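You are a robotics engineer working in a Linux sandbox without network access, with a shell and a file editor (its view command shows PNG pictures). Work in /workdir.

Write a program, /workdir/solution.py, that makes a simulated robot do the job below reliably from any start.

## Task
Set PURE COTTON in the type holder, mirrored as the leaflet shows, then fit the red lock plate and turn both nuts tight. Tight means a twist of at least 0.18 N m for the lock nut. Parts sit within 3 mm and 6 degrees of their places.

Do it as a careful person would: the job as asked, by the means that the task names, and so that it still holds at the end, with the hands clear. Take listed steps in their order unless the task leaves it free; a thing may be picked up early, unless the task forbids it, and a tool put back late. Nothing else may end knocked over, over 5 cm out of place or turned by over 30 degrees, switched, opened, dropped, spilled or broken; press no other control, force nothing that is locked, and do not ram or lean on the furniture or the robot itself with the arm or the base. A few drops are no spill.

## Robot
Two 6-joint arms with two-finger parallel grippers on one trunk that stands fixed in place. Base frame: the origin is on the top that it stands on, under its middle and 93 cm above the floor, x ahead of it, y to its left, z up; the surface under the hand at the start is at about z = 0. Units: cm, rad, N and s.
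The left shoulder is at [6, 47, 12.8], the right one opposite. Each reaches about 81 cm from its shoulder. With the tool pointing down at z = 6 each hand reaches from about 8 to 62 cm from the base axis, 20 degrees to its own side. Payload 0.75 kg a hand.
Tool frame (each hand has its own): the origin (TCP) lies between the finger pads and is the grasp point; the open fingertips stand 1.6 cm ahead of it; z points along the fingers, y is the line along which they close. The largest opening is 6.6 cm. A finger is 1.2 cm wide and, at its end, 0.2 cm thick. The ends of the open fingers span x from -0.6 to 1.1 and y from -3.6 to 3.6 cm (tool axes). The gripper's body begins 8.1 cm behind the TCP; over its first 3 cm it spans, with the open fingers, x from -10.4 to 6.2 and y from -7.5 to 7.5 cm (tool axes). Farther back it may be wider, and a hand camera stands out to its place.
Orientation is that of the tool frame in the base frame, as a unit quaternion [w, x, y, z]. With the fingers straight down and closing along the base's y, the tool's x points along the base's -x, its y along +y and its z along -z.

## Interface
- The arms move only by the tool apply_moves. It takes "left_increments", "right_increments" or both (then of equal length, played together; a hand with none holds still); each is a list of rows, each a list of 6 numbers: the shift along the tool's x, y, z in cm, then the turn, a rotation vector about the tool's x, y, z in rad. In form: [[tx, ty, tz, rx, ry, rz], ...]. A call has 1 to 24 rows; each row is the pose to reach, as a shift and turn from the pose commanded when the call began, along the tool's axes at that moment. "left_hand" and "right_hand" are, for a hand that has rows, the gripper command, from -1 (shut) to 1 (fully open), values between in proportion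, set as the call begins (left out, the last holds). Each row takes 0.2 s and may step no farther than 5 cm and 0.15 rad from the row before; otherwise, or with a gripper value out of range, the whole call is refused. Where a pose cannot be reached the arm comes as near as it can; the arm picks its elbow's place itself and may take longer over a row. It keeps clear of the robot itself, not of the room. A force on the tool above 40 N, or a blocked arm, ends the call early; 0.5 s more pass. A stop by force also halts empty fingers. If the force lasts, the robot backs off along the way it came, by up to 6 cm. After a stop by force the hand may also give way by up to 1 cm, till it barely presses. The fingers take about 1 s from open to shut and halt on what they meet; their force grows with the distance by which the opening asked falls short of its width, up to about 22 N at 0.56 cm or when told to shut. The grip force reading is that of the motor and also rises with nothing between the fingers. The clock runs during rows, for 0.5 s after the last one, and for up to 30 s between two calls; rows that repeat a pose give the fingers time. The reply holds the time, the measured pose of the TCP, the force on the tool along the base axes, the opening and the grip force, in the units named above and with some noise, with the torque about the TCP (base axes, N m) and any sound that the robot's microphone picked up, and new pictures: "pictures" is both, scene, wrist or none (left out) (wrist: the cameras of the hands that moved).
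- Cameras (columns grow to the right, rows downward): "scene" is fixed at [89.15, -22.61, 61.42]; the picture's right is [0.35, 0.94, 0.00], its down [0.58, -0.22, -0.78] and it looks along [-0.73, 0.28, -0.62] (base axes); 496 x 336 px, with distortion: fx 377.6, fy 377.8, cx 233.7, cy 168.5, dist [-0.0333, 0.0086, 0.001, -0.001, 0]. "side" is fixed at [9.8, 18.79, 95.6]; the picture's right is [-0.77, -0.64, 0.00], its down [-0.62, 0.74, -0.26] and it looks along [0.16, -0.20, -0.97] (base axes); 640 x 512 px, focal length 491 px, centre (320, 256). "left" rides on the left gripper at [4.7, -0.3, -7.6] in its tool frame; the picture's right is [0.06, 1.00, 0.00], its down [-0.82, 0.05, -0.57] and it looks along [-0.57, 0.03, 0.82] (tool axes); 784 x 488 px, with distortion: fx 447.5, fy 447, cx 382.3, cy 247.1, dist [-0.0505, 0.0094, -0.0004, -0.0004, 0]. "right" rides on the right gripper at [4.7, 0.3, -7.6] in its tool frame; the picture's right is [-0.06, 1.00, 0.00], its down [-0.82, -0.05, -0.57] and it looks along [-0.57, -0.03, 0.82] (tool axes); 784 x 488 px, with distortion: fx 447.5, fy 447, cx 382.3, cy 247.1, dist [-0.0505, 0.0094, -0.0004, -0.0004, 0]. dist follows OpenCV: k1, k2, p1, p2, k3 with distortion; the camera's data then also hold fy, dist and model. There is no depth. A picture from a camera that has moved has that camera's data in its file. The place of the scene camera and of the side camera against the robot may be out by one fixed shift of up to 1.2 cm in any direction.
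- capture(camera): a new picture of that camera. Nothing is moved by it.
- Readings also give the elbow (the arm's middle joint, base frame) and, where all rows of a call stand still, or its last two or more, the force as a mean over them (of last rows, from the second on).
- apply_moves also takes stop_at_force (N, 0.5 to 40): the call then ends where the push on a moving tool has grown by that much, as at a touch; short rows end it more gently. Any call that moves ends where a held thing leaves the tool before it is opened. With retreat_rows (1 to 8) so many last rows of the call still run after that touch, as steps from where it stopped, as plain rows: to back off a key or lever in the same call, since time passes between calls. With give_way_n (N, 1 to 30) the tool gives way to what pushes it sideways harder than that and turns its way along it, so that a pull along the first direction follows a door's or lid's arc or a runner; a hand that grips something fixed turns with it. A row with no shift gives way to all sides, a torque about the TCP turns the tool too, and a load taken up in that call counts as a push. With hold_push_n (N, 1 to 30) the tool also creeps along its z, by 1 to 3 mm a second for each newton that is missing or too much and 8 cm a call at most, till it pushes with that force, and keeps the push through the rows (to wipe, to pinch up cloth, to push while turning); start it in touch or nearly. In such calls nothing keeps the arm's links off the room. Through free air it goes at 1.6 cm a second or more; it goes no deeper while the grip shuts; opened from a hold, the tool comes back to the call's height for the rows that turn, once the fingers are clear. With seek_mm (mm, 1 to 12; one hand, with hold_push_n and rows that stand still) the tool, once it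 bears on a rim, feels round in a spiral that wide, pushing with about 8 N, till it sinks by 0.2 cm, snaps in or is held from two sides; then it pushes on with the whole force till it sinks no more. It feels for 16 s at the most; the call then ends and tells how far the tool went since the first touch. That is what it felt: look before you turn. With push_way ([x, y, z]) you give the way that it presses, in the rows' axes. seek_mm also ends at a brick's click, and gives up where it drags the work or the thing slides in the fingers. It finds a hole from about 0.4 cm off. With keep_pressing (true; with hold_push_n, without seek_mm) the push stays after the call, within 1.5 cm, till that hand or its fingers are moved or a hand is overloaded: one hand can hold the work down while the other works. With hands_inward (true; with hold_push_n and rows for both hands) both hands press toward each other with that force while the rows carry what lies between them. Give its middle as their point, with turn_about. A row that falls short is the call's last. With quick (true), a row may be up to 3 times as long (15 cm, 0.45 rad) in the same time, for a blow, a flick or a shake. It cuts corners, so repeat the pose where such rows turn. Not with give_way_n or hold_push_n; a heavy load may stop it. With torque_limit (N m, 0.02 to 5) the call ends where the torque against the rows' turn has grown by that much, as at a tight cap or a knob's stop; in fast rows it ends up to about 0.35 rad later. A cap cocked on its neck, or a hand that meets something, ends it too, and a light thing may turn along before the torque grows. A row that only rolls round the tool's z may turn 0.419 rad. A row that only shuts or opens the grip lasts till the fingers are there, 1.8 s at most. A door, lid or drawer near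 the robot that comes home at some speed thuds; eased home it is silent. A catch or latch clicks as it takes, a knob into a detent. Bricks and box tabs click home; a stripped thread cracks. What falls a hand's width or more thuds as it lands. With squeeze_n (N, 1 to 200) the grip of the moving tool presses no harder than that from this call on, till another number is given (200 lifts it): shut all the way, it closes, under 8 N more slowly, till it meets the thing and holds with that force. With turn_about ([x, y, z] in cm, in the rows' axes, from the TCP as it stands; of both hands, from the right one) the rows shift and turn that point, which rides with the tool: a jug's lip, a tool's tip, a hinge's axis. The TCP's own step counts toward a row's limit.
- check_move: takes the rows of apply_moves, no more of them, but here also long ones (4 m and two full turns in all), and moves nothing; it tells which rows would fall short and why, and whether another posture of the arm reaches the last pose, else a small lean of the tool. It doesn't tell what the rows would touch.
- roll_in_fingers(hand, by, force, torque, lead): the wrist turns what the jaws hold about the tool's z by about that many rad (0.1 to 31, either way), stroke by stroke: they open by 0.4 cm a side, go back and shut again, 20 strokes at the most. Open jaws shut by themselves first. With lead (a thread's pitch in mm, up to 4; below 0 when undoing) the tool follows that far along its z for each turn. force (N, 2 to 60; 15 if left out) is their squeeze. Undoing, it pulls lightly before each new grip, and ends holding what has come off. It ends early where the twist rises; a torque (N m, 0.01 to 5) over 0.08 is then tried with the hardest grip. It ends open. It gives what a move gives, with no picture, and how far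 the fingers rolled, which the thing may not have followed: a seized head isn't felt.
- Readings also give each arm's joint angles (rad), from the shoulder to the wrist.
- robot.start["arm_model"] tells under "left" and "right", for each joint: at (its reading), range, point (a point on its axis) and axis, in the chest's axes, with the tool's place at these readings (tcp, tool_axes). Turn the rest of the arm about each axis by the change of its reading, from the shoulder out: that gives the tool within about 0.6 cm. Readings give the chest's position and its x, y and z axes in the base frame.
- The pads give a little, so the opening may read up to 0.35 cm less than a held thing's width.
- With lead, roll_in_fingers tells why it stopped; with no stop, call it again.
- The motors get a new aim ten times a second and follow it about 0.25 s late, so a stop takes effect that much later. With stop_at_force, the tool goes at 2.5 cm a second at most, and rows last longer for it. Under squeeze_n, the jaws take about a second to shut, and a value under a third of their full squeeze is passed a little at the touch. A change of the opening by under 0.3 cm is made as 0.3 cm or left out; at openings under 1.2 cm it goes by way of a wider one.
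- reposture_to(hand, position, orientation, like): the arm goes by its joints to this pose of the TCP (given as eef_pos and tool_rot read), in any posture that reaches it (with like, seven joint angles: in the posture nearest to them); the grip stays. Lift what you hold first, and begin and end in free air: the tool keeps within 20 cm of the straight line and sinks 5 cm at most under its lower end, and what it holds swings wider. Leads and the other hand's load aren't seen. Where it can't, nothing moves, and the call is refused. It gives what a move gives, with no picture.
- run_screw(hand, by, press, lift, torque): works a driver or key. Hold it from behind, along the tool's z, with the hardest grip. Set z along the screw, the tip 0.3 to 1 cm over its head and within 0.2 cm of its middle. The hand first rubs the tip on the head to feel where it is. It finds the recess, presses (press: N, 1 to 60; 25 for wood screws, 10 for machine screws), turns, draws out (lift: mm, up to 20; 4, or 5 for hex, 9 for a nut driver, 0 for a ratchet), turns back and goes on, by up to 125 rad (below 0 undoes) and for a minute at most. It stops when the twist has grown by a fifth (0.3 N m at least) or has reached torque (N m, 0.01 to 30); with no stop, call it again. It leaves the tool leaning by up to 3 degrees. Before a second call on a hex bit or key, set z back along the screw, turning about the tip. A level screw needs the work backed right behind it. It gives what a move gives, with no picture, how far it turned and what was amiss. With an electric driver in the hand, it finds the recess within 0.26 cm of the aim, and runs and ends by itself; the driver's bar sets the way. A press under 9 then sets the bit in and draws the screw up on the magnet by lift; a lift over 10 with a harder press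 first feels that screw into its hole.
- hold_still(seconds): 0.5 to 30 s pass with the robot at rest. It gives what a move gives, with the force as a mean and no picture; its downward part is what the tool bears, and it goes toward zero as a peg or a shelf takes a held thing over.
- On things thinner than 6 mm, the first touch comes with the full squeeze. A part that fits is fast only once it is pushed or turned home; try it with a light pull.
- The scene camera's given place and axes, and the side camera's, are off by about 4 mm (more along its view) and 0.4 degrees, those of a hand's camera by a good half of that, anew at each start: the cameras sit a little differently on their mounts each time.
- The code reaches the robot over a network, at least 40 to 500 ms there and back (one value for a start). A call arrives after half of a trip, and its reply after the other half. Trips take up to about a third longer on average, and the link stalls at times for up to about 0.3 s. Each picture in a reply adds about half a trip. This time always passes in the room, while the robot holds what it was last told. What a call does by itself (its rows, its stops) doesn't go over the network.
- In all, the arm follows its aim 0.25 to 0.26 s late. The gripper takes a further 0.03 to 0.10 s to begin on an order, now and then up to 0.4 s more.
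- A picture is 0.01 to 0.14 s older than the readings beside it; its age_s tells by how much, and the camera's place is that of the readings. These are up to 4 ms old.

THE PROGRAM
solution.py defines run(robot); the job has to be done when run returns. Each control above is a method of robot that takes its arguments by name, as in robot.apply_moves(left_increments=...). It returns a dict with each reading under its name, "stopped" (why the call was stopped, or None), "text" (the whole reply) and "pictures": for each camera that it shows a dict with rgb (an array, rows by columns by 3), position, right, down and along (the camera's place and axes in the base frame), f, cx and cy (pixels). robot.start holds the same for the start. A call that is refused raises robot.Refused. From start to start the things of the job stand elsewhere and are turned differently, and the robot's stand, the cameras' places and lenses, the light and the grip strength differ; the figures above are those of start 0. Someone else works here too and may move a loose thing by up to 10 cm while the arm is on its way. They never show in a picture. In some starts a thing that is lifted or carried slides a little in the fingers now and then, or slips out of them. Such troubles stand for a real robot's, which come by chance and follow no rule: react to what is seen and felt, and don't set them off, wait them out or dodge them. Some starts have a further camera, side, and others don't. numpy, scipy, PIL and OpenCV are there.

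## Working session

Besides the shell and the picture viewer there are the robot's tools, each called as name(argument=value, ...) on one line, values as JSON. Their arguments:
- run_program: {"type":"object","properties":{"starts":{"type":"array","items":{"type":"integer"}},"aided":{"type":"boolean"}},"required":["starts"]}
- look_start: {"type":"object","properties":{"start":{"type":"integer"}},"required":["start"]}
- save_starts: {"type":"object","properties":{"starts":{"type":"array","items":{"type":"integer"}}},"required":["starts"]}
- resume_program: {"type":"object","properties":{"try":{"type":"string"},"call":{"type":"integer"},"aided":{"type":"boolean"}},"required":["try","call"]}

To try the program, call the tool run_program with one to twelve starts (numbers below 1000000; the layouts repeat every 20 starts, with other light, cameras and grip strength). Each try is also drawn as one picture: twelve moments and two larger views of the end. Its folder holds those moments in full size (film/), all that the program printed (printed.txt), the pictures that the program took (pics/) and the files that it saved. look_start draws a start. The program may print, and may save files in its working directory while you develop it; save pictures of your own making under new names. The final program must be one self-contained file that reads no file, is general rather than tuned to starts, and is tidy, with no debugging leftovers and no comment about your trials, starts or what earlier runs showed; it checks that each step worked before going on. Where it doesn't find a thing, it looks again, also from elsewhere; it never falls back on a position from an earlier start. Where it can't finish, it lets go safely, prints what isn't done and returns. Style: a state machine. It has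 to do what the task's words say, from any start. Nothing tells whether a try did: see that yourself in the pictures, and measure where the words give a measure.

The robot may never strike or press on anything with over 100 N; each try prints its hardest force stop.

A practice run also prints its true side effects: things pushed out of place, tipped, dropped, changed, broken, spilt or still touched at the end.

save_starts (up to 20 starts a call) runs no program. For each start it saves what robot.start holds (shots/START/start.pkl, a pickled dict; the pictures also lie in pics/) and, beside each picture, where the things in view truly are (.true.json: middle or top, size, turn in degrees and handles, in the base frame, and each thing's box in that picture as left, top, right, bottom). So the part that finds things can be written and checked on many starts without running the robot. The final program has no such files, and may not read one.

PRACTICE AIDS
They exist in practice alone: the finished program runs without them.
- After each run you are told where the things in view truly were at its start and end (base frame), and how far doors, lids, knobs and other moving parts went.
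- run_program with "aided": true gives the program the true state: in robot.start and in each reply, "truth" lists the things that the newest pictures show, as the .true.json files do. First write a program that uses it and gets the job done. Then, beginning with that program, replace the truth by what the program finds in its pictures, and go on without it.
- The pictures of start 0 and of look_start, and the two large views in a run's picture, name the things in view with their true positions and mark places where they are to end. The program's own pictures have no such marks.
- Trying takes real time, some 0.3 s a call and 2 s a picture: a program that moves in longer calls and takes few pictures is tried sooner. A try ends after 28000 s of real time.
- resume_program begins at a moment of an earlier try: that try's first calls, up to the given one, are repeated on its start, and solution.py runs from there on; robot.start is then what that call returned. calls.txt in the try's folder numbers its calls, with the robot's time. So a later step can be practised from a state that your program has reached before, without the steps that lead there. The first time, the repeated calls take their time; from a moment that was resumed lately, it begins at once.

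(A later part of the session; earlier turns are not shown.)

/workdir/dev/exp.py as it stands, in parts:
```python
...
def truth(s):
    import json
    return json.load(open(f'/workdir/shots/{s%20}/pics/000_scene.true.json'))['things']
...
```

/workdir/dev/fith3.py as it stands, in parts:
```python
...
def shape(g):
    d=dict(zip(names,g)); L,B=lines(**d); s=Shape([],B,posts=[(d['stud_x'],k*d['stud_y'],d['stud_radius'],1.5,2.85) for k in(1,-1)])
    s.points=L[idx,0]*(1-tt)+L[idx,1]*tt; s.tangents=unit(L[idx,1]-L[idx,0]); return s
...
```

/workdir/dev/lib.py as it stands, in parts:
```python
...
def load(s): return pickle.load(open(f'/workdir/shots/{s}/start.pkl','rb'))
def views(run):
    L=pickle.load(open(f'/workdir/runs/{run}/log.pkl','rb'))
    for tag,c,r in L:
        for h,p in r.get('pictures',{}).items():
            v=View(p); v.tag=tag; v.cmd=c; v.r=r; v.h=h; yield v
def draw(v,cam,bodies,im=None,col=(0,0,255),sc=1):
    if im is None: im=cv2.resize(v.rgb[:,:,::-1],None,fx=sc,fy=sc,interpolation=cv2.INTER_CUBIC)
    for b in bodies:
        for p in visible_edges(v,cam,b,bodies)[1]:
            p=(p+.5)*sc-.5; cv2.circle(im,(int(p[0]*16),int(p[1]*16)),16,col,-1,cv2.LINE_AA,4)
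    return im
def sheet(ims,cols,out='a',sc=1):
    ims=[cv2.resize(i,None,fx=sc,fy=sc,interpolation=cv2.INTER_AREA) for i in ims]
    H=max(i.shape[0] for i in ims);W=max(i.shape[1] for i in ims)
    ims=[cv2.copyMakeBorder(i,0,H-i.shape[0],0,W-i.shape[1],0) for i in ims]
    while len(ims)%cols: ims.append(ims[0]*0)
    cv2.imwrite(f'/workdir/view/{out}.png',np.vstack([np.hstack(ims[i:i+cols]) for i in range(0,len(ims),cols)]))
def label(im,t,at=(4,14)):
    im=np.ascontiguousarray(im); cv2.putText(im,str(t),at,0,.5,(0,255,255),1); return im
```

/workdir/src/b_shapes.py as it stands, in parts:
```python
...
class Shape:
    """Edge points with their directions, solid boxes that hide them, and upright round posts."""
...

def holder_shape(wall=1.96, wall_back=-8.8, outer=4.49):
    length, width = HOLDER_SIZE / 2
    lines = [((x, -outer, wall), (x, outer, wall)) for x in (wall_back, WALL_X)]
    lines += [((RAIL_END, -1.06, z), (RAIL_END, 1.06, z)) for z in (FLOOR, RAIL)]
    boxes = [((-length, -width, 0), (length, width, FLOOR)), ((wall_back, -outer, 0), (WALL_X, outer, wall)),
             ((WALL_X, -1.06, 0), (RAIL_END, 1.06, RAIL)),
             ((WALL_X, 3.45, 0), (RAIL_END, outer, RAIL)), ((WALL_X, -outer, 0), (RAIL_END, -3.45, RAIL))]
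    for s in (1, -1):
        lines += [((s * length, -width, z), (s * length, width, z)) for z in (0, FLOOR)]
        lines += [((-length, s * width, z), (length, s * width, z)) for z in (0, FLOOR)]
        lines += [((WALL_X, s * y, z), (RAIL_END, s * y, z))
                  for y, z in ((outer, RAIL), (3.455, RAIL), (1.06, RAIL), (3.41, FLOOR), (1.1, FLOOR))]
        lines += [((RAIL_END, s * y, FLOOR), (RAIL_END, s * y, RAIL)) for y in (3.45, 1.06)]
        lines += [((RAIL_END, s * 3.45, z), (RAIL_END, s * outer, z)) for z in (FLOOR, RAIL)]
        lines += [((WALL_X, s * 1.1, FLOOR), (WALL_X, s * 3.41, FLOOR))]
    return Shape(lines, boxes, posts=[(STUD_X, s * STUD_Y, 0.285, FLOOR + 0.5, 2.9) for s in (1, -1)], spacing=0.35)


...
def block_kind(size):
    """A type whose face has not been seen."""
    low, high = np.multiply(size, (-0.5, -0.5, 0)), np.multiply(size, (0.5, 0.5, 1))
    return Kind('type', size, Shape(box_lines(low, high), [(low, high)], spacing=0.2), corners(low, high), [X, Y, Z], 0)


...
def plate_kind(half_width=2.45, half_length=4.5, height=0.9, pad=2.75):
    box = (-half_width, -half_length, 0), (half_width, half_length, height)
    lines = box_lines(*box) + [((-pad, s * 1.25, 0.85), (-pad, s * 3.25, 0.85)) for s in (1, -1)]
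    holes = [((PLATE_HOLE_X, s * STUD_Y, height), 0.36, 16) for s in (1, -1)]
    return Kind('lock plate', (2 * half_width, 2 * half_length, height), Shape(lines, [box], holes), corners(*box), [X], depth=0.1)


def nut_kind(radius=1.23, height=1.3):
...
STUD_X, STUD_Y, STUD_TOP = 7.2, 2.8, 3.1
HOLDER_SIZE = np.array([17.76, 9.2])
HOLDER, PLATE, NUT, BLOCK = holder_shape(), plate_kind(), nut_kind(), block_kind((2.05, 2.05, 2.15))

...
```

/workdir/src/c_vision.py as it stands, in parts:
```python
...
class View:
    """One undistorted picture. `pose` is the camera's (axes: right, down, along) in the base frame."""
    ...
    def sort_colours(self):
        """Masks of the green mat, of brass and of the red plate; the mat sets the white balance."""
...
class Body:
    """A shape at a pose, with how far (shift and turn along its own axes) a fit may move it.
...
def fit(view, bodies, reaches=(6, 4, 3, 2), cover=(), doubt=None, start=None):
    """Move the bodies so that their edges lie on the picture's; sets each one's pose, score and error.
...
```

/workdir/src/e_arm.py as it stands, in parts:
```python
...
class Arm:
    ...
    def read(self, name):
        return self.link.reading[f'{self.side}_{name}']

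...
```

```bash
cd /workdir && cat src/h_job.py dev/hooks.py; cat dev/lib.py dev/t22.py
```

```text
# ---------------------------------------------------------------- skills

class HolderLost(Trouble):
    """The holder is not where it was."""


class Skills:
    """Moving and looking with one arm at a time, while the other stays parked."""

    def __init__(self, robot):
        self.link, self.calibration = Link(robot), Calibration()
        self.arms = [Arm(side, self.link, self.calibration) for side in ('right', 'left')]
        self.bench = None

    def park(self, arm):
        side = np.sign(arm.kinematics.shoulder[1])
        self.travel(pose(rot(Z * side * -20 * DEG) @ DOWN, (27, 41 * side, 22)), arm=arm)

    def use(self, arm):
        if arm is not self.arm:
            self.park(self.arm)
            self.arm = arm

    def travel(self, target, by_way_of=None, opening=None, arm=None):
        """Go to a pose over whatever is in the way, raising the shoulder as far as that takes."""
        arm = arm or self.arm
        terrain = self.bench.terrain()
        way = np.linspace(arm.joints, arm.joints_for(target if by_way_of is None else by_way_of), 30)
        raises = np.outer(np.arange(0, 0.6, 0.05), (0, -1, 0, 0, 0, 0))
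        room = terrain.headroom(arm.kinematics.forward(way + raises[:, None] + arm.offsets), max(arm.gap, opening or 0), arm.load)
        needed = np.minimum(2.3, np.maximum(room[0, 0] + np.arange(30), 0) - 0.05)
        needed = np.minimum(needed, np.maximum(room[0, -1] + np.arange(30)[::-1], 0) - 0.05)
        up = raises[np.minimum((room - needed).min(1), 0).argmax()]
        stations = [way[0] + up, way[-1] + up] if up.any() else []
        stations += [way[-1]] + ([] if by_way_of is None else [arm.joints_for(target)])
        arm.follow(stations, opening=opening)

    def look_at(self, point, distance, bearing, slant, arms=None, earlier=()):
        """A picture of a point, taken as nearly as can be from that bearing and slant, unlike earlier ones."""
        wanted = rot(Z * bearing) @ rot(Y * slant) @ -Z
        terrain, options = self.bench.terrain(), []
        for arm, farther in itertools.product(arms or [self.arm], (0, 6)):
            tools, rays = viewpoints(arm, terrain, point, distance + farther)
            costs = 14 * angle_between(rays, wanted) + arm.effort(tools) + 3 * angle_between(tools[:, :3, 2], -Z)
            costs += 0.5 * farther + 6 * (arm is not self.arm) + 30 * (angle_between(rays, -Z) > 58 * DEG)
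            for view in earlier:
                costs += 40 * np.maximum(45 * DEG - angle_between(rays, point - view.pose[:3, 3]), 0)
            options += [(costs.min(), arm, tools[costs.argmin()])] if len(tools) else []
        if not options:
            raise Trouble('no viewpoint is in reach')
        _, arm, tool = min(options, key=lambda option: option[0])
        self.use(arm)
        self.travel(tool, opening=None if arm.load else arm.FULL_GAP)
        return arm.look()

    def bearing_of(self, point):
        """The direction from the working arm's shoulder to a point."""
        return np.arctan2(*(point - self.arm.kinematics.shoulder)[1::-1])

    def match_holder(self, view, cover=()):
        """Fit the holder's edges: (score, the camera's pose in the holder's frame, its information, its model)."""
        calibration = self.calibration

        def model(mean):
            return inv(calibration.holder(mean)) @ view.camera_model(mean)

        doubt = calibration.doubt(model)
        spread = np.sqrt(np.diag(doubt))
        holder = Body(HOLDER, calibration.holder())
        cover = list(cover) + [Body(part.kind.shape, part.pose) for part in self.bench.set_parts()]
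        reach = int(np.clip(2.5 * np.hypot(spread[:2].max() * view.scale(holder.pose[:3, 3]), spread[3:5].max() * view.focal[0]), 9, 66))
        rolls = np.arange(-int(70 * spread[5]), int(70 * spread[5]) + 1) * 2 * DEG
        best = 0, None, None, model
        for start in [view.pose] + camera_guesses(view, [holder], reach, rolls, 3, cover):
            camera, info = fit(view, [holder], (10, 7, 5, 3, 2, 2), cover, 3 * doubt, start)
            if holder.score > best[0] and holder.count > 40:
                best = holder.score, inv(holder.pose) @ camera, info, model
        return best

    def see_holder(self, view, cover=()):
        """The holder's pose as this picture has it, which cancels the arm's errors near here."""
        self.calibration.loosen_holder(0.25)
        score, camera, _, _ = self.match_holder(view, cover)
        if score < 0.5:
            raise HolderLost('the holder is not where it was')
        holder = view.pose @ inv(camera)
        self.calibration.put_holder(holder, 0.05)
        return holder

    def see_load(self, view):
        """Find how the part sits between the fingers, where it may have slid or swung."""
        arm, load = self.arm, self.arm.load
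        closing = abs(load.pose[1, :3])
        spread = np.r_[0.3 - 0.22 * closing, 0.02 + 0.1 * closing]
        best = None
        for swing, x, z in sorted(grid((0, -0.2, 0.2, -0.45, 0.45), (0, -0.35, 0.35), (0, -0.35, 0.4)), key=norm):
            start = pose(rot(Y * swing), TIP + (x, 0, z)) @ shift(*-TIP) @ load.pose
            body = Body(load.kind.shape, inv(arm.mount()) @ start, spread, held=True)
            fit(view, [body], (12, 7, 4, 2, 2))
            if best is None or body.score > best.score + 0.03:
                best = body
            if best.score > 0.7:
                break
        if best.score > 0.4:
            load.pose = arm.mount() @ best.pose
        return best

    def sight(self):
        """Look at the held part and the holder together; returns the holder's pose."""
        view = self.arm.look()
        load = self.see_load(view)
        if load.score <= 0.4:
            raise Trouble(f'the {self.arm.load.kind.name} cannot be made out between the fingers')
        return self.see_holder(view, [load])

    def steer(self, target, within, rounds=4, step=0.6):
        """Bring the tool to a pose by small steps; returns by how much it is still off, along the base's axes."""
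        arm = self.arm
        for _ in range(rounds):
            miss = arm.tool[:3, 3] - target[:3, 3]
            if norm(miss[:2]) < within and miss[2] < 0.15 and norm(rotvec(arm.tool[:3, :3].T @ target[:3, :3])) < 0.2 * within + 0.004:
                break
            arm.nudge(target, step)
        return arm.tool[:3, 3] - target[:3, 3]


# ---------------------------------------------------------------- the state machine

class Job(Skills):
    """Each state does one step and returns the next state."""

    def __init__(self, robot):
        super().__init__(robot)
        self.tries = collections.Counter()
        self.plan = self.doubtful = self.unseen = None
        self.rows_checked = False

    def run(self):
        state = self.prepare
        while state:
            try:
                state = state()
            except (Trouble, self.link.robot.Refused) as trouble:
                print(f'{state.__name__}: {trouble}')
                self.bench.holder_known &= not isinstance(trouble, HolderLost)
                state = self.recover if self.may('recover', 30) else None
        self.finish()

    def may(self, what, limit):
        self.tries[what] += 1
        return self.tries[what] <= limit

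    def prepare(self):
        """Find the hand cameras' mounts and the mat, and get one arm out of the way."""
        pictures = self.link.robot.start['pictures']
        for arm in self.arms:
            arm.calibrate_mount(pictures[arm.side])
        mat = find_mat([View(picture) for picture in pictures.values()])
        self.bench = Bench(shift(35, 0, 0) if mat is None else mat, self.calibration)
        self.park(self.arms[1])
        return self.find_holder

    def find_holder(self):
        """Look for the holder from above, and tell its two ends apart."""
        if not self.may('find holder', 8):
            return None
        bench, calibration = self.bench, self.calibration
        places = [(-4, -1), (3, 0), (-7, -9), (-7, 9), (7, -9), (7, 9)]
        for n, (x, y) in enumerate(places):
            target = apply(bench.mat, (x, y, MAT_TOP))
            view = self.look_at(target, 33, self.bearing_of(target) - (n + self.tries['find holder'] - 1) % 3 * 0.7, 15 * DEG)
            rough = find_holder(view, bench.mat)
            if rough is not None:
                view = self.look_at(rough[:3, 3], 25, yaw_of(rough) + np.pi / 2 * np.sign(wrap(self.bearing_of(target) - yaw_of(rough))), 30 * DEG)
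                rough = find_holder(view, bench.mat)
            if rough is not None:
                cover = [self.see_load(view)] if self.arm.load else []
                matches = []
                for turn in (0, np.pi):
                    calibration.put_holder(rough @ pose(rot(Z * turn)), 1.2)
                    matches.append((self.match_holder(view, cover), calibration.holder()))
                (score, camera, info, model), holder = max(matches, key=lambda match: match[0][0])
                calibration.put_holder(holder, 1.2 if self.arm.calibrated else 3)
                if score > 0.55 and calibration.update(model, camera, info, calibration.PLAY):
                    bench.holder_known = True
                    return self.choose
        return self.find_holder

    def calibrate(self):
        """Learn the working arm's errors from pictures of the holder from several sides."""
        centre, good = self.bench.holder[:3, 3] + Z, 0
        for bearing, slant, distance in ((0, 40, 21), (70, 30, 22), (130, 40, 19), (-60, 45, 19), (-125, 28, 22), (30, 20, 25), (180, 35, 22)):
            view = self.look_at(centre, distance, self.bearing_of(centre) + bearing * DEG, slant * DEG)
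            score, camera, info, model = self.match_holder(view)
            good += score > 0.6 and self.calibration.update(model, camera, info, self.calibration.PLAY)
            if good == 5:
                break
        if good < 4:
            raise HolderLost('the holder was not seen often enough')
        self.arm.calibrated = True
        return self.choose

    def survey(self):
        """Take pictures with the working arm of as much of the unseen ground as it can see well."""
        arm, bench = self.arm, self.bench
        rounds = self.tries['survey']
        terrain = bench.terrain()
        targets = apply(bench.mat, grid(np.linspace(-15, 15, 5), np.linspace(-21, 21, 6), [2.5])) + (rounds - 1) % 3
        tools, rays = viewpoints(arm, terrain, targets, 28 - 3 * ((rounds - 1) % 2))
        tools = tools[angle_between(rays, -Z) < 28 * DEG]
        shows = arm.would_show(tools, self.unseen)
        last = all(other.surveyed == rounds or other is arm for other in self.arms)
        while True:
            gains = shows.sum(1) / (6 + arm.effort(tools))
            best = gains.argmax()
            if shows[best].sum() < (1 if last else 14):
                break
            self.travel(tools[best], opening=arm.FULL_GAP)
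            self.survey_views.append(arm.look())
            self.unseen, shows = self.unseen[~shows[best]], shows[:, ~shows[best]]
        arm.surveyed = rounds
        if not last:
            self.use(next(other for other in self.arms if other is not arm))
            return self.choose
        mat = find_mat(self.survey_views)
        bench.mat = bench.mat if mat is None else mat
        for view in self.survey_views:
            bench.observe(view)
        self.unseen = None
        return self.choose

    def begin_survey(self):
        if not self.may('survey', 5):
            return None
        bench = self.bench
        spots = apply(bench.mat, grid(np.arange(-27.5, 19, 2), np.arange(-26, 35, 2), [2.5]))
        near = beyond_mat(bench.mat, spots) < 3.3 + 4 * (self.tries['survey'] - 1)
        self.unseen, self.survey_views = spots[near & (Terrain(bench.mat, []).over(spots, 0.5) > 0)], []
        bench.parts, bench.foreign = [], []
        return self.survey

    def choose(self):
        if not self.bench.holder_known:
            return self.find_holder
        if not self.arm.calibrated:
            return self.calibrate
        if self.unseen is not None:
            return self.survey
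        if not self.tries['survey']:
            return self.begin_survey
        return None

    def recover(self):
        return self.choose

    def finish(self):
        pass


def run(robot):
    Job(robot).run()


# ===== dev hooks =====
import pickle, time, traceback
np.set_printoptions(precision=2, suppress=True, linewidth=200)
LOG = {'views': [], 'job': None, 'truth': None, 'state': ''}
def tw(T): return pose_to_twist(T) * [1, 1, 1, 57.3, 57.3, 57.3]
def now(): return LOG['job'].link.reading.get('time', 0)
def hook(cls, name, after=None, before=None):
    f = getattr(cls, name) if cls else globals()[name]
    def g(*a, **k):
        if before: before(*a, **k)
        r = f(*a, **k)
        if after: after(r, *a, **k)
        return r
    g.__name__ = name
    if cls: setattr(cls, name, g)
    else: globals()[name] = g
def desc(p): return f"{p.kind.name if p.sure else '?' + p.kind.name}@{p.centre}y{yaw_of(p.pose) / DEG:.0f}t{tilt_of(p.pose) / DEG:.0f}"
def _look(v, arm):
    j = LOG['job']; v.index = len(LOG['views'])
    LOG['views'].append(dict(jpg=cv2.imencode('.webp', v.rgb, [cv2.IMWRITE_WEBP_QUALITY, 97])[1], K=v.K, pose=v.pose, clear=np.packbits(v.clear), side=arm.side, gap=arm.gap, tool=arm.tool, mount=arm.mount(),
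        q=arm.kinematics.inverse(arm.read_pose())[0], read=arm.read_pose(), state=LOG['state'], time=now(), load=arm.load and (arm.load.kind.name, arm.load.pose.copy()), mat=j.bench.mat, holder=j.bench.holder,
        cal=(j.calibration.mean.copy(), j.calibration.covariance.copy()), places=[(p.kind.name, p.pose.copy(), p.filled) for p in j.bench.places], parts=[(p.kind.name, p.pose.copy(), p.sure) for p in j.bench.parts]))
    print(f'   look #{v.index} {arm.side} t={now():.0f}')
hook(Arm, 'look', _look)
def _match(r, s, view, cover=()):
    if r[1] is None: print('      holder none'); return
    H = view.pose @ inv(r[1]); LOG['views'][view.index]['seen_holder'] = H
    print(f'      holder {r[0]:.2f} off {tw(inv(s.calibration.holder()) @ H)} at {H[:2, 3]} {yaw_of(H) / DEG:.1f}')
hook(Skills, 'match_holder', _match)
def _load(b, s, view):
    LOG['views'][view.index]['seen_load'] = s.arm.load.pose.copy()
    print(f'      load {b.score:.2f} n{b.count} vs plan {tw(inv(s.plan.grip.hold) @ s.arm.mount() @ b.pose)} gap {s.arm.gap}')
hook(Skills, 'see_load', _load)
def _steer(r, s, target, within, *a, **k): print(f'      steer miss {r} rot {rotvec(s.arm.tool[:3, :3] @ target[:3, :3].T) / DEG} lag {s.arm.read_pose()[:3, 3] - s.arm.command[:3, 3]} F {s.arm.read("contact_force")} t={now():.0f}')
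hook(Skills, 'steer', _steer)
def _call(r, s, name, **k):
    extra = [l for l in r['text'].split('\n') if not l.startswith(('left_', 'right_', 'chest', 'time', 'taken'))]
    if extra: print('      reply:', extra)
hook(Link, 'call', _call)
hook(None, 'fit_outlines', lambda r, kind, o: print(f'      outlines {kind.name} miss {r[1]:.3f} size {r[0].kind.size} {desc(r[0])} whole {[int(x.whole.sum()) for x in o]}'))
hook(None, 'identify', lambda r, *a: print('      identify', r and desc(r)))
def _state(name):
    def before(s):
        LOG['state'] = name
        if name != 'choose': print(f'{name} t={now():.0f} cpu={time.process_time() - LOG["cpu"]:.0f} {s.arm.side}')
        if name in ('approach',): p = s.plan; print(f'   {p.grip.arm.side} {desc(p.grip.part)} -> {"place" if p.place else "aside " + str(p.spot[:3, 3]) + " tilt %.0f" % (tilt_of(p.spot) / DEG)} tooltilt {angle_between((p.grip.part.pose @ p.grip.tool)[:3, 2], -Z) / DEG:.0f} open {p.grip.opening:.1f} cost {p.cost:.1f}')
        if name == 'inspect': print('  ', desc(s.doubtful))
    def after(r, s):
        if name == 'survey' and s.unseen is None: print('   mat', s.bench.mat[:2, 3], yaw_of(s.bench.mat) / DEG, 'parts', len(s.bench.parts)); [print('     ', desc(p)) for p in s.bench.parts]
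    hook(Job, name, after, before)
for n in ('find_holder', 'calibrate', 'survey', 'choose', 'inspect', 'approach', 'pick', 'put_aside', 'set_part', 'release', 'check_rows', 'tighten', 'recover', 'finish', 'check_all'):
    if hasattr(Job, n): _state(n)
def run(robot):
    LOG['cpu'] = time.process_time()
    LOG['job'] = job = Job(robot)
    try: job.run()
    except Exception: traceback.print_exc(file=__import__('sys').stdout)
    finally: pickle.dump(LOG['views'], open('views.pkl', 'wb'))
import glob,pickle,sys,time
exec(''.join(open(f).read() for f in sorted(glob.glob('/workdir/src/*.py'))))
np.set_printoptions(precision=2,suppress=True,linewidth=170)
def load(s): return pickle.load(open(f'/workdir/shots/{s}/start.pkl','rb'))
def views(run):
    L=pickle.load(open(f'/workdir/runs/{run}/log.pkl','rb'))
    for tag,c,r in L:
        for h,p in r.get('pictures',{}).items():
            v=View(p); v.tag=tag; v.cmd=c; v.r=r; v.h=h; yield v
def draw(v,cam,bodies,im=None,col=(0,0,255),sc=1):
    if im is None: im=cv2.resize(v.rgb[:,:,::-1],None,fx=sc,fy=sc,interpolation=cv2.INTER_CUBIC)
    for b in bodies:
        for p in visible_edges(v,cam,b,bodies)[1]:
            p=(p+.5)*sc-.5; cv2.circle(im,(int(p[0]*16),int(p[1]*16)),16,col,-1,cv2.LINE_AA,4)
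    return im
def sheet(ims,cols,out='a',sc=1):
    ims=[cv2.resize(i,None,fx=sc,fy=sc,interpolation=cv2.INTER_AREA) for i in ims]
    H=max(i.shape[0] for i in ims);W=max(i.shape[1] for i in ims)
    ims=[cv2.copyMakeBorder(i,0,H-i.shape[0],0,W-i.shape[1],0) for i in ims]
    while len(ims)%cols: ims.append(ims[0]*0)
    cv2.imwrite(f'/workdir/view/{out}.png',np.vstack([np.hstack(ims[i:i+cols]) for i in range(0,len(ims),cols)]))
def label(im,t,at=(4,14)):
    im=np.ascontiguousarray(im); cv2.putText(im,str(t),at,0,.5,(0,255,255),1); return im
from exp import *
# offline planner test on true layouts
def world(s):
    st=load(s); robot=type('R',(),{'start':st}); j=Job(robot); T=truth(s)
    m=find_mat([View(p) for p in st['pictures'].values()]); m=shift(32.3,-4.3,0) if m[0,3]<35 else shift(37.5,.5,0)
    j.bench=b=Bench(m,j.calibration); h=T[0]; j.calibration.put_holder(flat_pose(*h['centre'][:2],0,h['yaw']*DEG),.1); b.holder_known=True
    for t in T[1:]:
        k=kind(t['name']); c=np.array(t['centre']); R=rot(Z*t['yaw']*DEG)
        if t['tilt']>3:
            out=unit(np.array([beyond_mat(m,c+d*.1)-beyond_mat(m,c) for d in(X,Y)]+[0]))
            opts=[R@rot(ax*sg*t['tilt']*DEG) for ax in(X,Y) for sg in(1,-1)]; R=max(opts,key=lambda r:r[:,2]@out)
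        else: c[2]=MAT_TOP+k.middle[2]
        b.parts.append(Part(k,pose(R,c)@shift(*-k.middle)))
    return j
if __name__=='__main__':
  for s in range(20):
    j=world(s); b=j.bench; out=[]; t0=time.time()
    for place in b.places:
        p=next(p for p in b.parts if p.kind is place.kind); txt=p.kind.name[:1] if p.kind not in(NUT,PLATE) else p.kind.name[5:]
        for step in range(4):
            g=grips_of(b,j.arms,p); plan=plan_fit(b,g,place)
            if plan: txt+=f":{plan.grip.arm.side[0]}{angle_between((p.pose@plan.grip.tool)[:3,2],-Z)/DEG:.0f}"; break
            plan=plan_put(b,j.arms,g)
            if not plan: txt+=f':FAIL({len(g)})'; break
            txt+=f":put{plan.grip.arm.side[0]}{angle_between((p.pose@plan.grip.tool)[:3,2],-Z)/DEG:.0f}/{angle_between((plan.spot@inv(plan.grip.hold))[:3,2],-Z)/DEG:.0f}"
            p.pose=plan.spot; levelled(p,.7); p.pose[2,3]+=MAT_TOP-p.hull[:,2].min()
        b.parts.remove(p); place.filled=True; out.append(txt)
    print(s,'%.0fs'%(time.time()-t0),' '.join(out))
```

```bash
cd /workdir && cat runs/013_start17/printed.txt | grep -v "joints allow" | head -100; ls runs/013_start17 runs/013_start17/pics | head -50; cat dev/exp.py
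```

```text
find_holder t=3 cpu=1 right
   look #0 right t=6
   look #1 right t=8
      holder 0.75 off [ 4.2  -0.26 -1.63 -2.23 -0.05 -3.38] at [23.98  2.43] 83.6
      holder 0.73 off [ 0.4   0.31 -1.2   3.25 -1.1  -2.24] at [23.79 -2.17] -95.3
calibrate t=8 cpu=2 right
   look #2 right t=12
      holder 0.73 off [ 0.15 -1.32  0.61 -1.36  1.86 -1.36] at [23.8   1.91] 83.5
   look #3 right t=14
      holder 0.75 off [ 0.   -0.28  0.01 -0.32 -0.1  -0.28] at [23.38  3.3 ] 81.9
   look #4 right t=17
      holder 0.76 off [ 0.27 -0.21  0.   -0.21  0.11 -0.25] at [23.4   3.69] 82.0
   look #5 right t=22
      holder 0.76 off [ 0.14  0.09  0.13  0.43 -0.35  0.19] at [23.04  3.67] 82.6
   look #6 right t=25
      holder 0.68 off [ 0.21  0.08  0.05  0.33 -0.07  0.12] at [23.1   3.76] 82.5
survey t=25 cpu=4 right
   look #7 right t=28
   look #8 right t=30
   look #9 right t=32
   look #10 right t=34
   look #11 right t=37
   look #12 right t=40
   look #13 right t=43
calibrate t=48 cpu=5 left
   look #14 left t=51
      holder 0.68 off [ 0.11 -1.86 -0.74 -1.83 -0.69 -2.31] at [25.    3.45] 80.2
   look #15 left t=54
      holder 0.63 off [-0.28  0.34 -0.14  1.32 -0.95 -0.52] at [23.29  3.16] 81.4
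   look #16 left t=56
      holder 0.61 off [-0.33  0.04  0.    0.15  0.03 -0.35] at [24.03  2.88] 81.0
   look #17 left t=60
      holder 0.67 off [ 0.14 -0.28 -0.02 -0.4  -0.16 -0.19] at [24.46  3.25] 81.2
   look #18 left t=63
      holder 0.65 off [ 0.13 -0.08 -0.09 -0.29 -0.23 -0.12] at [24.34  3.21] 81.2
survey t=63 cpu=6 left
   look #19 left t=66
   look #20 left t=68
   mat [37.    1.25] 2.0 parts 19
      C@[38.77 10.6   2.3 ]y141t0
      ?type@[ 27.73 -26.81   1.07]y0t0
      ?type@[31.05 14.74  2.2 ]y0t0
      ?type@[24.36 26.41  1.07]y0t0
      N@[ 50.79 -14.35   2.26]y124t0
      diamond@[ 45.7  -20.42   2.27]y67t0
      lock nut@[ 44.87 -15.77   1.79]y-0t0
      ?type@[ 48.68 -27.9    1.07]y0t0
      ?type@[ 38.69 -24.37   1.07]y0t0
      ?type@[ 29.05 -28.31   1.07]y0t0
      O@[48.45 17.85  2.3 ]y87t0
      R@[39.92 19.6   2.28]y-165t0
      lock plate@[45.93  8.25  1.71]y-89t0
      E@[33.77 -3.6   2.24]y51t0
      ?type@[ 33.16 -25.04   1.07]y0t0
      diamond@[42.29 -2.08  2.26]y152t0
      O@[39.83  1.95  2.28]y78t0
      lock nut@[54.99 -4.73  0.66]y0t0
      ?type@[39.66  9.31  2.2 ]y0t0
finish t=68 cpu=7 left
runs/013_start17:
calls.txt
film
film.png
pics
printed.txt
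solution.py
views.pkl

runs/013_start17/pics:
000_left.json
000_left.png
000_right.json
000_right.png
000_scene.json
000_scene.png
000_side.json
000_side.png
004_right.json
004_right.png
006_right.json
006_right.png
009_right.json
009_right.png
011_right.json
011_right.png
014_right.json
014_right.png
016_right.json
016_right.png
019_right.json
019_right.png
021_right.json
021_right.png
023_right.json
023_right.png
026_right.json
026_right.png
028_right.json
028_right.png
031_right.json
031_right.png
033_right.json
033_right.png
036_right.json
036_right.png
040_left.json
040_left.png
042_left.json
042_left.png
import sys; sys.path.insert(0,'/workdir/dev')
from lib import *
DOWN=np.diag([-1.,1,-1])
def toolR(yaw=0,pitch=0): return rot(Z*yaw*DEG)@DOWN@rot(Y*pitch*DEG)
class Rec:
    """logs every call"""
    def __init__(s,robot): s._r=robot; s.log=[]; s.start=robot.start; s.Refused=robot.Refused; s.tag=''; s.truth={}; s.note(robot.start)
    def note(s,r):
        if r.get('truth'): s.last_truth=r['truth']
    def __getattr__(s,n):
        f=getattr(s._r,n)
        def g(**k):
            r=f(**k); s.note(r); s.log.append((s.tag,n,k,{a:b for a,b in r.items() if a!='pictures'})); return r
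        return g
class E:
    def __init__(s,robot,cal=None):
        s.robot=Rec(robot); s.link=Link(s.robot); s.cal=Calibration(); s.views=[]
        if cal: s.cal.mean,s.cal.covariance=pickle.load(open(cal,'rb'))
        s.arms={h:Arm(h,s.link,s.cal) for h in('left','right')}
        s.things=robot.start.get('truth')
        if not cal:
            for h,a in s.arms.items(): print('mount',h,a.calibrate_mount(robot.start['pictures'][h]))
            t=s.find('holder')[0]; s.cal.put_holder(flat_pose(*t['centre'][:2],0,t['yaw']*DEG),1.)
    def find(s,n): return [t for t in s.things if n in t['name']]
    def look(s,a,tag=''):
        v=a.look(); v.tag=tag; v.gap=a.gap; v.mount=a.mount(); v.tool=a.tool; v.q=a.read_joints(); v.cmd=a.command; v.readp=a.read_pose()
        s.views.append({k:x for k,x in v.__dict__.items() if k not in('tone','camera_model','_strength')}); s.views[-1]['truth']=s.robot.last_truth
        return v
    def see_holder(s,a,tag='cal',cover=(),v=None):
        v=v or s.look(a,tag); cal=s.cal
        predict=lambda m: inv(cal.holder(m))@v.camera_model(m)
        sp=cal.spread(predict); b=Body(HOLDER,cal.holder()); d=norm(v.pose[:3,3]-b.pose[:3,3])
        reach=int(np.clip(2.5*v.focal[0]*np.hypot(sp[:2].max()/d,sp[3:5].max()),9,66)); n=int(2.5*sp[5]/(1.5*DEG))
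        best=(0,None,None)
        for g in camera_guesses(v,[b],reach,np.arange(-n,n+1)*1.5*DEG,4,cover):
            c,info=fit(v,[b],sp*2,(10,7,5,3,2,2) if reach>25 else (5,3,2,2),g,cover)
            if b.score>best[0]: best=(b.score,c,info)
        ok=best[0]>.6 and cal.update(predict,inv(b.pose)@best[1],best[2],cal.PLAY)
        print(tag,a.side,'reach',reach,n,'score %.2f'%best[0],ok,'miss',pose_to_twist(inv(v.pose)@best[1])*[1,1,1,57,57,57],'holder',cal.mean[24:]*[1,1,57.3])
        s.views[-1]['fitted']=best[1]; s.views[-1]['holder']=b.pose
        return best
    def aim(s,a,p,R,dist,row=110):
        ray=a.mount()[:3,:3]@unit(np.array([0,(row-247)/447,1]))
        return pose(R,np.array(p)-R@(a.mount()[:3,3]+ray*dist))
    def park(s,a): a.move(pose(toolR(0),[24,30 if a.side=='left' else -30,20]))
    def calibrate(s,a):
        H=s.cal.holder()[:3,3]; base=np.degrees(np.arctan2(*(H-a.kinematics.shoulder)[1::-1]))
        for yaw,pitch,roll,d in((0,10,0,24),(-70,0,12,20),(-140,15,0,22),(-30,25,-15,19),(70,0,-12,19),(140,15,0,22)):
            R=toolR(base+yaw,pitch)@rot(X*roll*DEG); T=s.aim(a,H+Z,R,d)
            if not a.can_reach(T): print('skip',yaw); continue
            a.move(T); s.see_holder(a)
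    def save(s):
        pickle.dump(s.views,open('views.pkl','wb')); pickle.dump(s.robot.log,open('calls.pkl','wb')); pickle.dump((s.cal.mean,s.cal.covariance),open('cal.pkl','wb'))
def loadviews(run):
    out=[]
    for d in pickle.load(open(f'/workdir/runs/{run}/views.pkl','rb')):
        v=View.__new__(View); v.__dict__.update(d); v.tone=np.sqrt(v.rgb.astype(np.float32)+12); v._strength=None; out.append(v)
    return out
def rect(v,T,xs,ys,axes=(0,1)):
    g=np.zeros((len(ys),len(xs),3)); g[...,axes[0]]=xs[None]; g[...,axes[1]]=ys[:,None]
    return v.sample(v.rgb,v.project(apply(T,g)))
def truth(s):
    import json
    return json.load(open(f'/workdir/shots/{s%20}/pics/000_scene.true.json'))['things']
def crop(v,c,r,sc): 
    c=np.round(c).astype(int); im=cv2.copyMakeBorder(v.rgb[:,:,::-1],r,r,r,r,0)[c[1]:c[1]+2*r,c[0]:c[0]+2*r]
    return cv2.resize(im,None,fx=sc,fy=sc,interpolation=cv2.INTER_CUBIC)
def kind(n): return TYPES['diamond'] if 'diamond' in n else TYPES[n[7].upper()] if 'type' in n else PLATE if 'plate' in n else NUT
def grip_pose(flip,pitch,h): return shift(0,0,h+.53*abs(np.sin(pitch*DEG)))@pose(toolR(180*flip,pitch))@shift(*-TIP)
def st(a,tag,target=None,r=None):
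    T=a.tool; s=f"{tag} t={a.link.reading['time']:.1f} F={a.read('contact_force')} gap={a.gap} gf={a.read('grip_force')} lag={(a.read_pose()[:3,3]-a.command[:3,3])}"
    if target is not None: s+=f" err={T[:3,3]-target[:3,3]} {rotvec(T[:3,:3]@target[:3,:3].T)/DEG}"
    print(s,a.link.reading.get('stopped') or '')
def refine(v,k,T,spread,reach=24,cover=()):
    b=Body(k.shape,T,spread); best=None
    for g in camera_guesses(v,[b],reach,keep=3,cover=cover):
        M=v.pose@inv(g)@T; bb=Body(k.shape,pose(T[:3,:3],np.r_[M[:2,3],T[2,3]]),spread); fit(v,[bb],None,(6,4,3,2),cover=cover)
        if best is None or bb.score>best.score: best=bb
    return best
```

```bash
cd /workdir && cat >> dev/exp.py <<'EOF'
def runviews(run):
    import glob
    out=[]
    run=sorted(glob.glob(f'/workdir/runs/{run}'))[0]
    for d in pickle.load(open(f'{run}/views.pkl','rb')):
        v=View.__new__(View); v.d=d; v.K=d['K']; v.focal=np.array([v.K[0,0],v.K[1,1]]); v.rgb=cv2.imdecode(d['jpg'],1); v.size=np.array(v.rgb.shape[1::-1])
        v.pose=d['pose']; v.clear=np.unpackbits(d['clear'])[:v.rgb.shape[0]*v.rgb.shape[1]].reshape(v.rgb.shape[:2])>0
        v.tone=np.sqrt(v.rgb.astype(np.float32)+12); v._strength=None; v.sort_colours(); out.append(v)
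    return out
EOF
sed -i "s/'chest', 'time', 'taken'))\]/'chest', 'time', 'taken')) and 'joints allow' not in l]/" dev/hooks.py
cat > dev/t30.py <<'EOF'
from exp import *
V=runviews('013_start17')
ims=[]
for i in (0,1,2,14):
    v=V[i]; im=v.rgb[:,:,::-1].copy()
    if 'seen_holder' in v.d: im=draw(v,v.pose,[Body(HOLDER,v.d['seen_holder'])])
    ims.append(label(im,i))
sheet(ims,2)
print(truth(17)[0])
EOF
cd dev && python3 t30.py
```

```text
{'name': 'type holder', 'centre': [23.5, -1.5, 2.7], 'size': [17.8, 9.2, 3.1], 'yaw': -99.0, 'tilt': 0, 'foot_top_z': [1.1, 4.2], 'box': [184, 162, 236, 229]}
```

View /workdir/view/a.png

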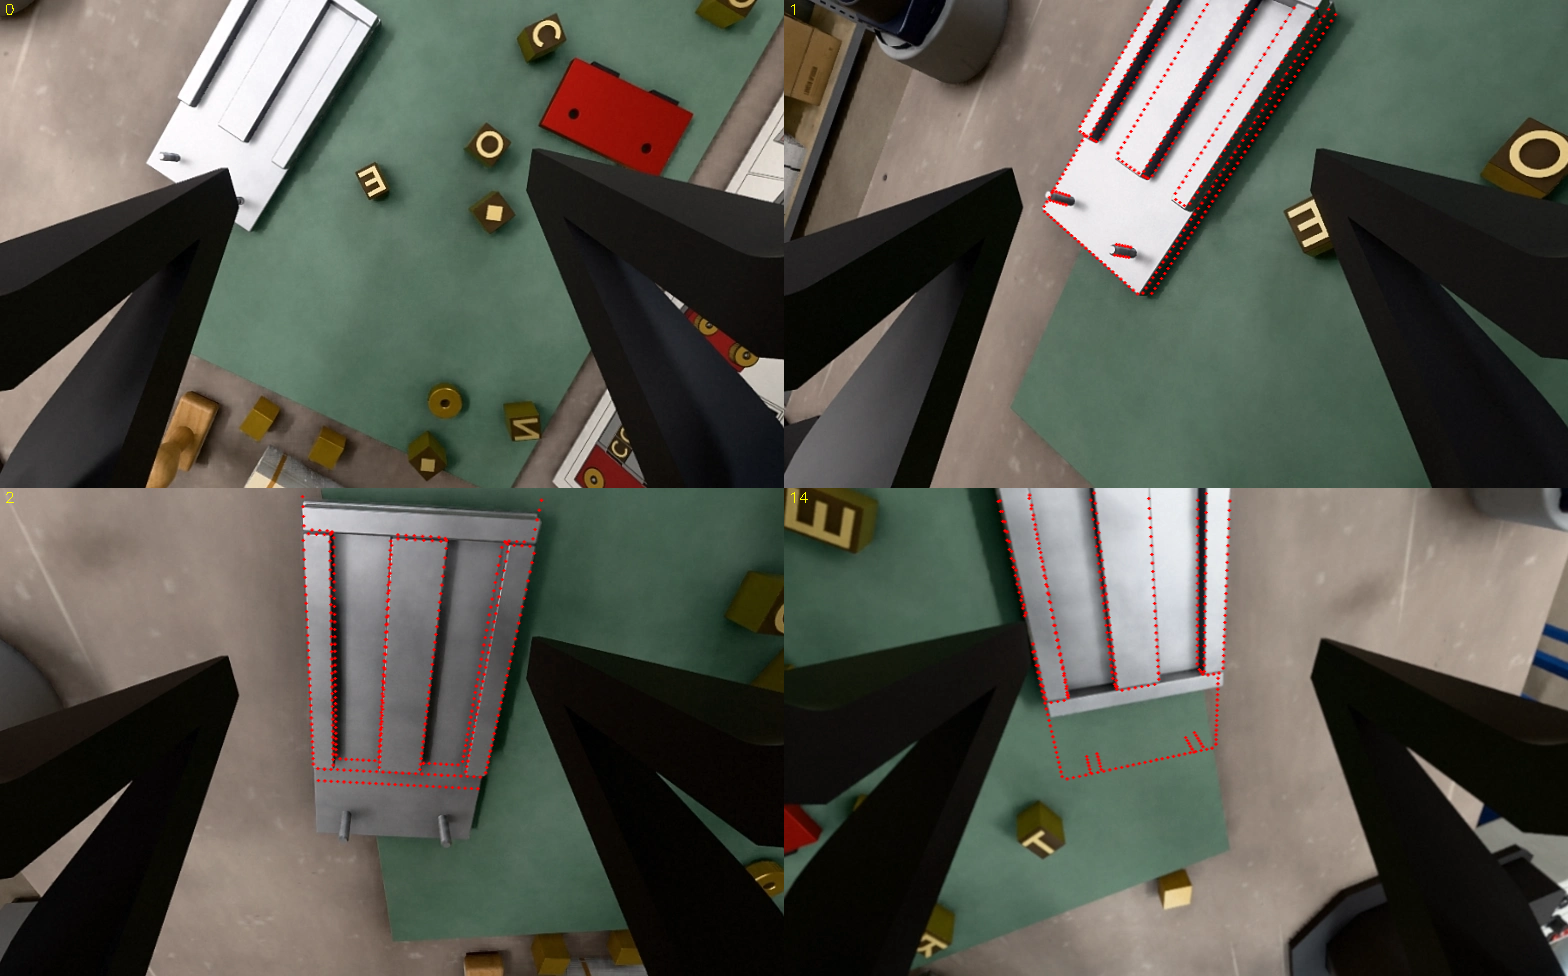

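```bash
cd /workdir && ls runs; for r in runs/008* runs/009* runs/012*; do echo == $r; tail -75 $r/solution.py | cut -c1-220; done | head -220
```

```text
002_start1
003_start1
004_start1
005_start13
006_start13
007_start13
008_start13
009_start13
010_start13
011_start13
012_start13
013_start0
013_start17
013_start9
== runs/008_start13
import sys; sys.path.insert(0,'/workdir/dev')
from exp import *
def run(robot):
    print([k for k in robot.start])
    r=robot.hold_still(seconds=.5); st0=load(13); r=dict(r); r['arm_model']=st0['arm_model']; robot.start.update(r)
    e=E(robot,'/workdir/runs/007_start13/cal.pkl'); L,a=e.arms['left'],e.arms['right']; cal=e.cal
    def tr(tag):
        e.look(a,tag); print('   ',[(t['name'][:6],t['centre'],t['yaw'],t['tilt'],t['foot_top_z']) for t in e.robot.last_truth if 'nut' in t['name'] or 'holder' in t['name'] or 'plate' in t['name']])
    def roll(to,rate=.4,dz=0,**k):
        by=to-a.read_joints()[5]; n=int(np.ceil(abs(by)/rate))
        return a.play([a.command@pose(rot(Z*by*i/n),Z*dz*i/n) for i in list(range(1,n+1))+[n]],**k)
    def s2(tag): st(a,tag); print('     q',a.read_joints(),'tq',a.read('wrist_torque'),'pos',a.tool[:3,3],[l for l in e.link.reading['text'].split('\n') if not l.startswith(('left','chest','right','time'))])
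    try:
        s2('start'); tr('start')
        a.play([a.command]*3,opening=3.4)
        for i in range(10):
            roll(-2.6); s2('back')
            a.play([a.command]*2,opening=0); s2('shut')
            r=roll(2.6,rate=.27,torque_limit=.22); s2('fwd'); tr('fwd')
            a.play([a.command]*2,opening=3.4); s2('open')
            if r['stopped']: break
        a.lift(Z*5); tr('end')
    finally: e.save()
== runs/009_start13
import sys; sys.path.insert(0,'/workdir/dev')
from exp import *
def run(robot):
    st0=load(13); robot.start['arm_model']=st0['arm_model']
    e=E(robot,'/workdir/runs/007_start13/cal.pkl'); L,a=e.arms['left'],e.arms['right']; cal=e.cal
    vs=loadviews('007_start13'); v=[v for v in vs if v.tag=='down'][-1]; a.command=v.cmd; N=v.pose@v.held
    def tr(tag):
        v=e.look(a,tag); print('   ',[(t['name'][:6],t['centre'],t['yaw'],t['tilt'],t['foot_top_z']) for t in e.robot.last_truth if ('nut' in t['name'] and t['centre'][2]>2) or 'holder' in t['name']]); return v
    def roll(to,rate=.4,dz=0,**k):
        by=to-a.read_joints()[5]; n=int(np.ceil(abs(by)/rate))
        return a.play([a.command@pose(rot(Z*by*i/n),Z*dz*i/n) for i in list(range(1,n+1))+[n]],**k)
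    def s2(tag): st(a,tag); print('     q',a.read_joints(),'tq',a.read('wrist_torque'),'pos',a.tool[:3,3],[l for l in e.link.reading['text'].split('\n') if not l.startswith(('left','chest','right','time'))])
    def nut(v,N):
        b=refine(v,NUT,pose(position=N[:3,3]),np.array([.5,.5,.3,.005,.005,.001])); print('    nut',b.score,b.pose[:3,3],'in tool',(inv(a.tool)@b.pose)[:3,3]); return b.pose
    try:
        s2('start'); tr('start')
        for i in range(9):
            r=roll(2.6,rate=.27,dz=.08,torque_limit=.22); s2('fwd'); tr('fwd')
            a.play([a.command]*2,opening=4.8); s2('open')
            if r['stopped']: break
            N=nut(tr('open'),N)
            roll(-2.6); s2('back'); N=nut(tr('back'),N)
            for j in range(3):
                T=a.tool; off=(inv(T)@N)[:3,3]*[1,1,0]
                if norm(off)<.08: break
                a.nudge(T@shift(*off))
            print('    off',(inv(a.tool)@N)[:3,3])
            a.play([a.command]*3,opening=0); s2('shut')
            if a.gap<2: break
        a.play([a.command]*2,opening=4.8); a.lift(Z*5); tr('end')
    finally: e.save()
== runs/012_start13
import sys; sys.path.insert(0,'/workdir/dev')
from exp import *
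def run(robot):
    st0=load(13); robot.start['arm_model']=st0['arm_model']
    e=E(robot,'/workdir/runs/007_start13/cal.pkl'); L,a=e.arms['left'],e.arms['right']; cal=e.cal
    a.command=[v for v in loadviews('009_start13') if v.tag=='back'][-1].cmd
    N=shift(29.66,-9.0,3.1)
    def tr(tag):
        v=e.look(a,tag); T=[t for t in e.robot.last_truth if ('nut' in t['name'] and t['centre'][2]>2) or 'holder' in t['name']]
        return v,(T[1]['yaw']-T[0]['yaw'],T[0]['centre'][:2],T[0]['yaw'])
    def roll(to,rate=.4,**k):
        by=to-a.read_joints()[5]; n=int(np.ceil(abs(by)/rate))
        return a.play([a.command@pose(rot(Z*by*i/n)) for i in list(range(1,n+1))+[n]],**k)
    def centre(N,x):
        b=refine(tr('c')[0],NUT,pose(position=N[:3,3]),np.array([.5,.5,.1,.005,.005,.001])); N=b.pose
        for j in range(4):
            T=a.tool; off=((inv(T)@N)[:3,3]-[x,0,0])*[1,1,0]
            if norm(off)<.06: break
            g=a.command@shift(*off); a.play([g,g])
        print('  nut in tool',(inv(a.tool)@N)[:3,3],'%.2f'%b.score); return N
    def tighten(n,step=.1):
        out=[]
        for i in range(n):
            r=a.play([a.command@pose(rot(Z*step))]*2); out.append((a.read('wrist_torque')[2],a.gap,tr('t')[1][0]))
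            if a.gap<2.3 or (len(out)>2 and out[-1][2]==out[-3][2]): break
        print('  ',out)
    def loosen():
        a.play([a.command]*2,opening=4.8); roll(-1.5); a.play([a.command]*4,opening=0); roll(-2.1,.1); a.play([a.command]*2,opening=4.8); print('loosened',tr('l')[1])
    try:
        N=centre(N,0.1); a.play([a.command]*4,opening=0); roll(-1.9,.2); a.play([a.command]*2,opening=4.8); roll(-.8); N=centre(N,.1)
        r=e.link.call('roll_in_fingers',hand='right',by=3.,force=20,torque=.3,lead=1.0); a.command=a.read_pose()
        print([l for l in r['text'].split('\n') if not l.startswith(('left','chest'))],tr('e')[1]); a.play([a.command]*2,opening=4.8)
        for name,rows,k in(('slow',[.1,.2,.3,.4,.4],{}),('fast',[.41,.41,.41],{}),('fast.6',[.3,.7,.7,.7],{}),('quick',[.8,.8,.8],dict(quick=True))):
            for q in(-1,-.85,-.7):
                roll(q); N=centre(N,.1); a.play([a.command]*5,opening=0); g=a.gap
                try: r=a.play([a.command@pose(rot(Z*x)) for x in rows],**k)
                except robot.Refused as x: print(x); a.play([a.command]*2,opening=4.8); break
                print(name,q,g,a.gap,'tz',a.read('wrist_torque')[2],'z %.2f'%a.tool[2,3],tr('e')[1],r['stopped'],[l for l in r['text'].split('\n') if not l.startswith(('left','chest','right','time'))]); a.play([a.command
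        a.play([a.command]*2,opening=4.8); a.lift(Z*5); tr('end')
    finally: e.save()
```

```bash
cd /workdir && python3 - <<'EOF'
import re
p='src/b_shapes.py'; s=open(p).read()
s=s.replace('''def holder_shape(wall=1.96, wall_back=-8.8, outer=4.49):
    length''','''def holder_shape(whole, wall=1.96, wall_back=-8.8, outer=4.49):
    """The holder with all its edges, or only with the crosswise ones, which tell its ends apart."""
    length''')
s=s.replace('''    return Shape(lines, boxes, posts=[(STUD_X''','''    lines = [(a, b) for a, b in lines if whole or a[0] == b[0]]
    return Shape(lines, boxes, posts=[(STUD_X''')
s=s.replace('''HOLDER, PLATE, NUT, BLOCK = holder_shape(), plate_kind(), nut_kind(), block_kind((2.05, 2.05, 2.15))''','''HOLDER, HOLDER_ENDS = holder_shape(True), holder_shape(False)
PLATE, NUT, BLOCK = plate_kind(), nut_kind(), block_kind((2.05, 2.05, 2.15))''')
open(p,'w').write(s)
EOF
cat > dev/t31.py <<'EOF'
from exp import *
for run in ('013_start17','013_start0','013_start9'):
    V=runviews(run); out=[]
    for i,v in enumerate(V):
        if 'seen_holder' in v.d:
            a,b=Body(HOLDER,v.d['seen_holder']),Body(HOLDER_ENDS,v.d['seen_holder'])
            fit(v,[a],(2,)); fit(v,[b],(2,)); out.append(f'{i}:{a.score:.2f}/{b.score:.2f}({b.count})')
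    print(run,*out)
EOF
cd dev && python3 t31.py
```

```text
013_start17 1:0.75/0.83(68) 2:0.73/0.42(99) 3:0.75/0.39(109) 4:0.77/0.32(86) 5:0.77/0.30(70) 6:0.68/0.22(103) 14:0.68/0.24(71) 15:0.62/0.28(70) 16:0.61/0.18(91) 17:0.67/0.26(87) 18:0.65/0.30(73)
013_start0 1:0.53/0.29(68) 2:0.84/0.92(101) 3:0.83/0.87(111) 4:0.75/0.76(96) 5:0.82/0.94(80) 6:0.87/0.87(123) 13:0.96/0.92(70) 14:0.85/0.91(86) 15:0.86/0.74(112) 16:0.90/0.80(68) 17:0.88/0.91(93)
013_start9 1:0.86/0.92(75) 2:0.86/0.89(68) 3:0.83/0.85(69) 4:0.80/0.83(87) 5:0.86/0.96(68) 6:0.89/0.89(134) 15:0.90/0.88(117) 16:0.83/0.95(105) 17:0.80/0.77(90) 18:0.88/0.84(121) 19:0.79/0.86(88)
```

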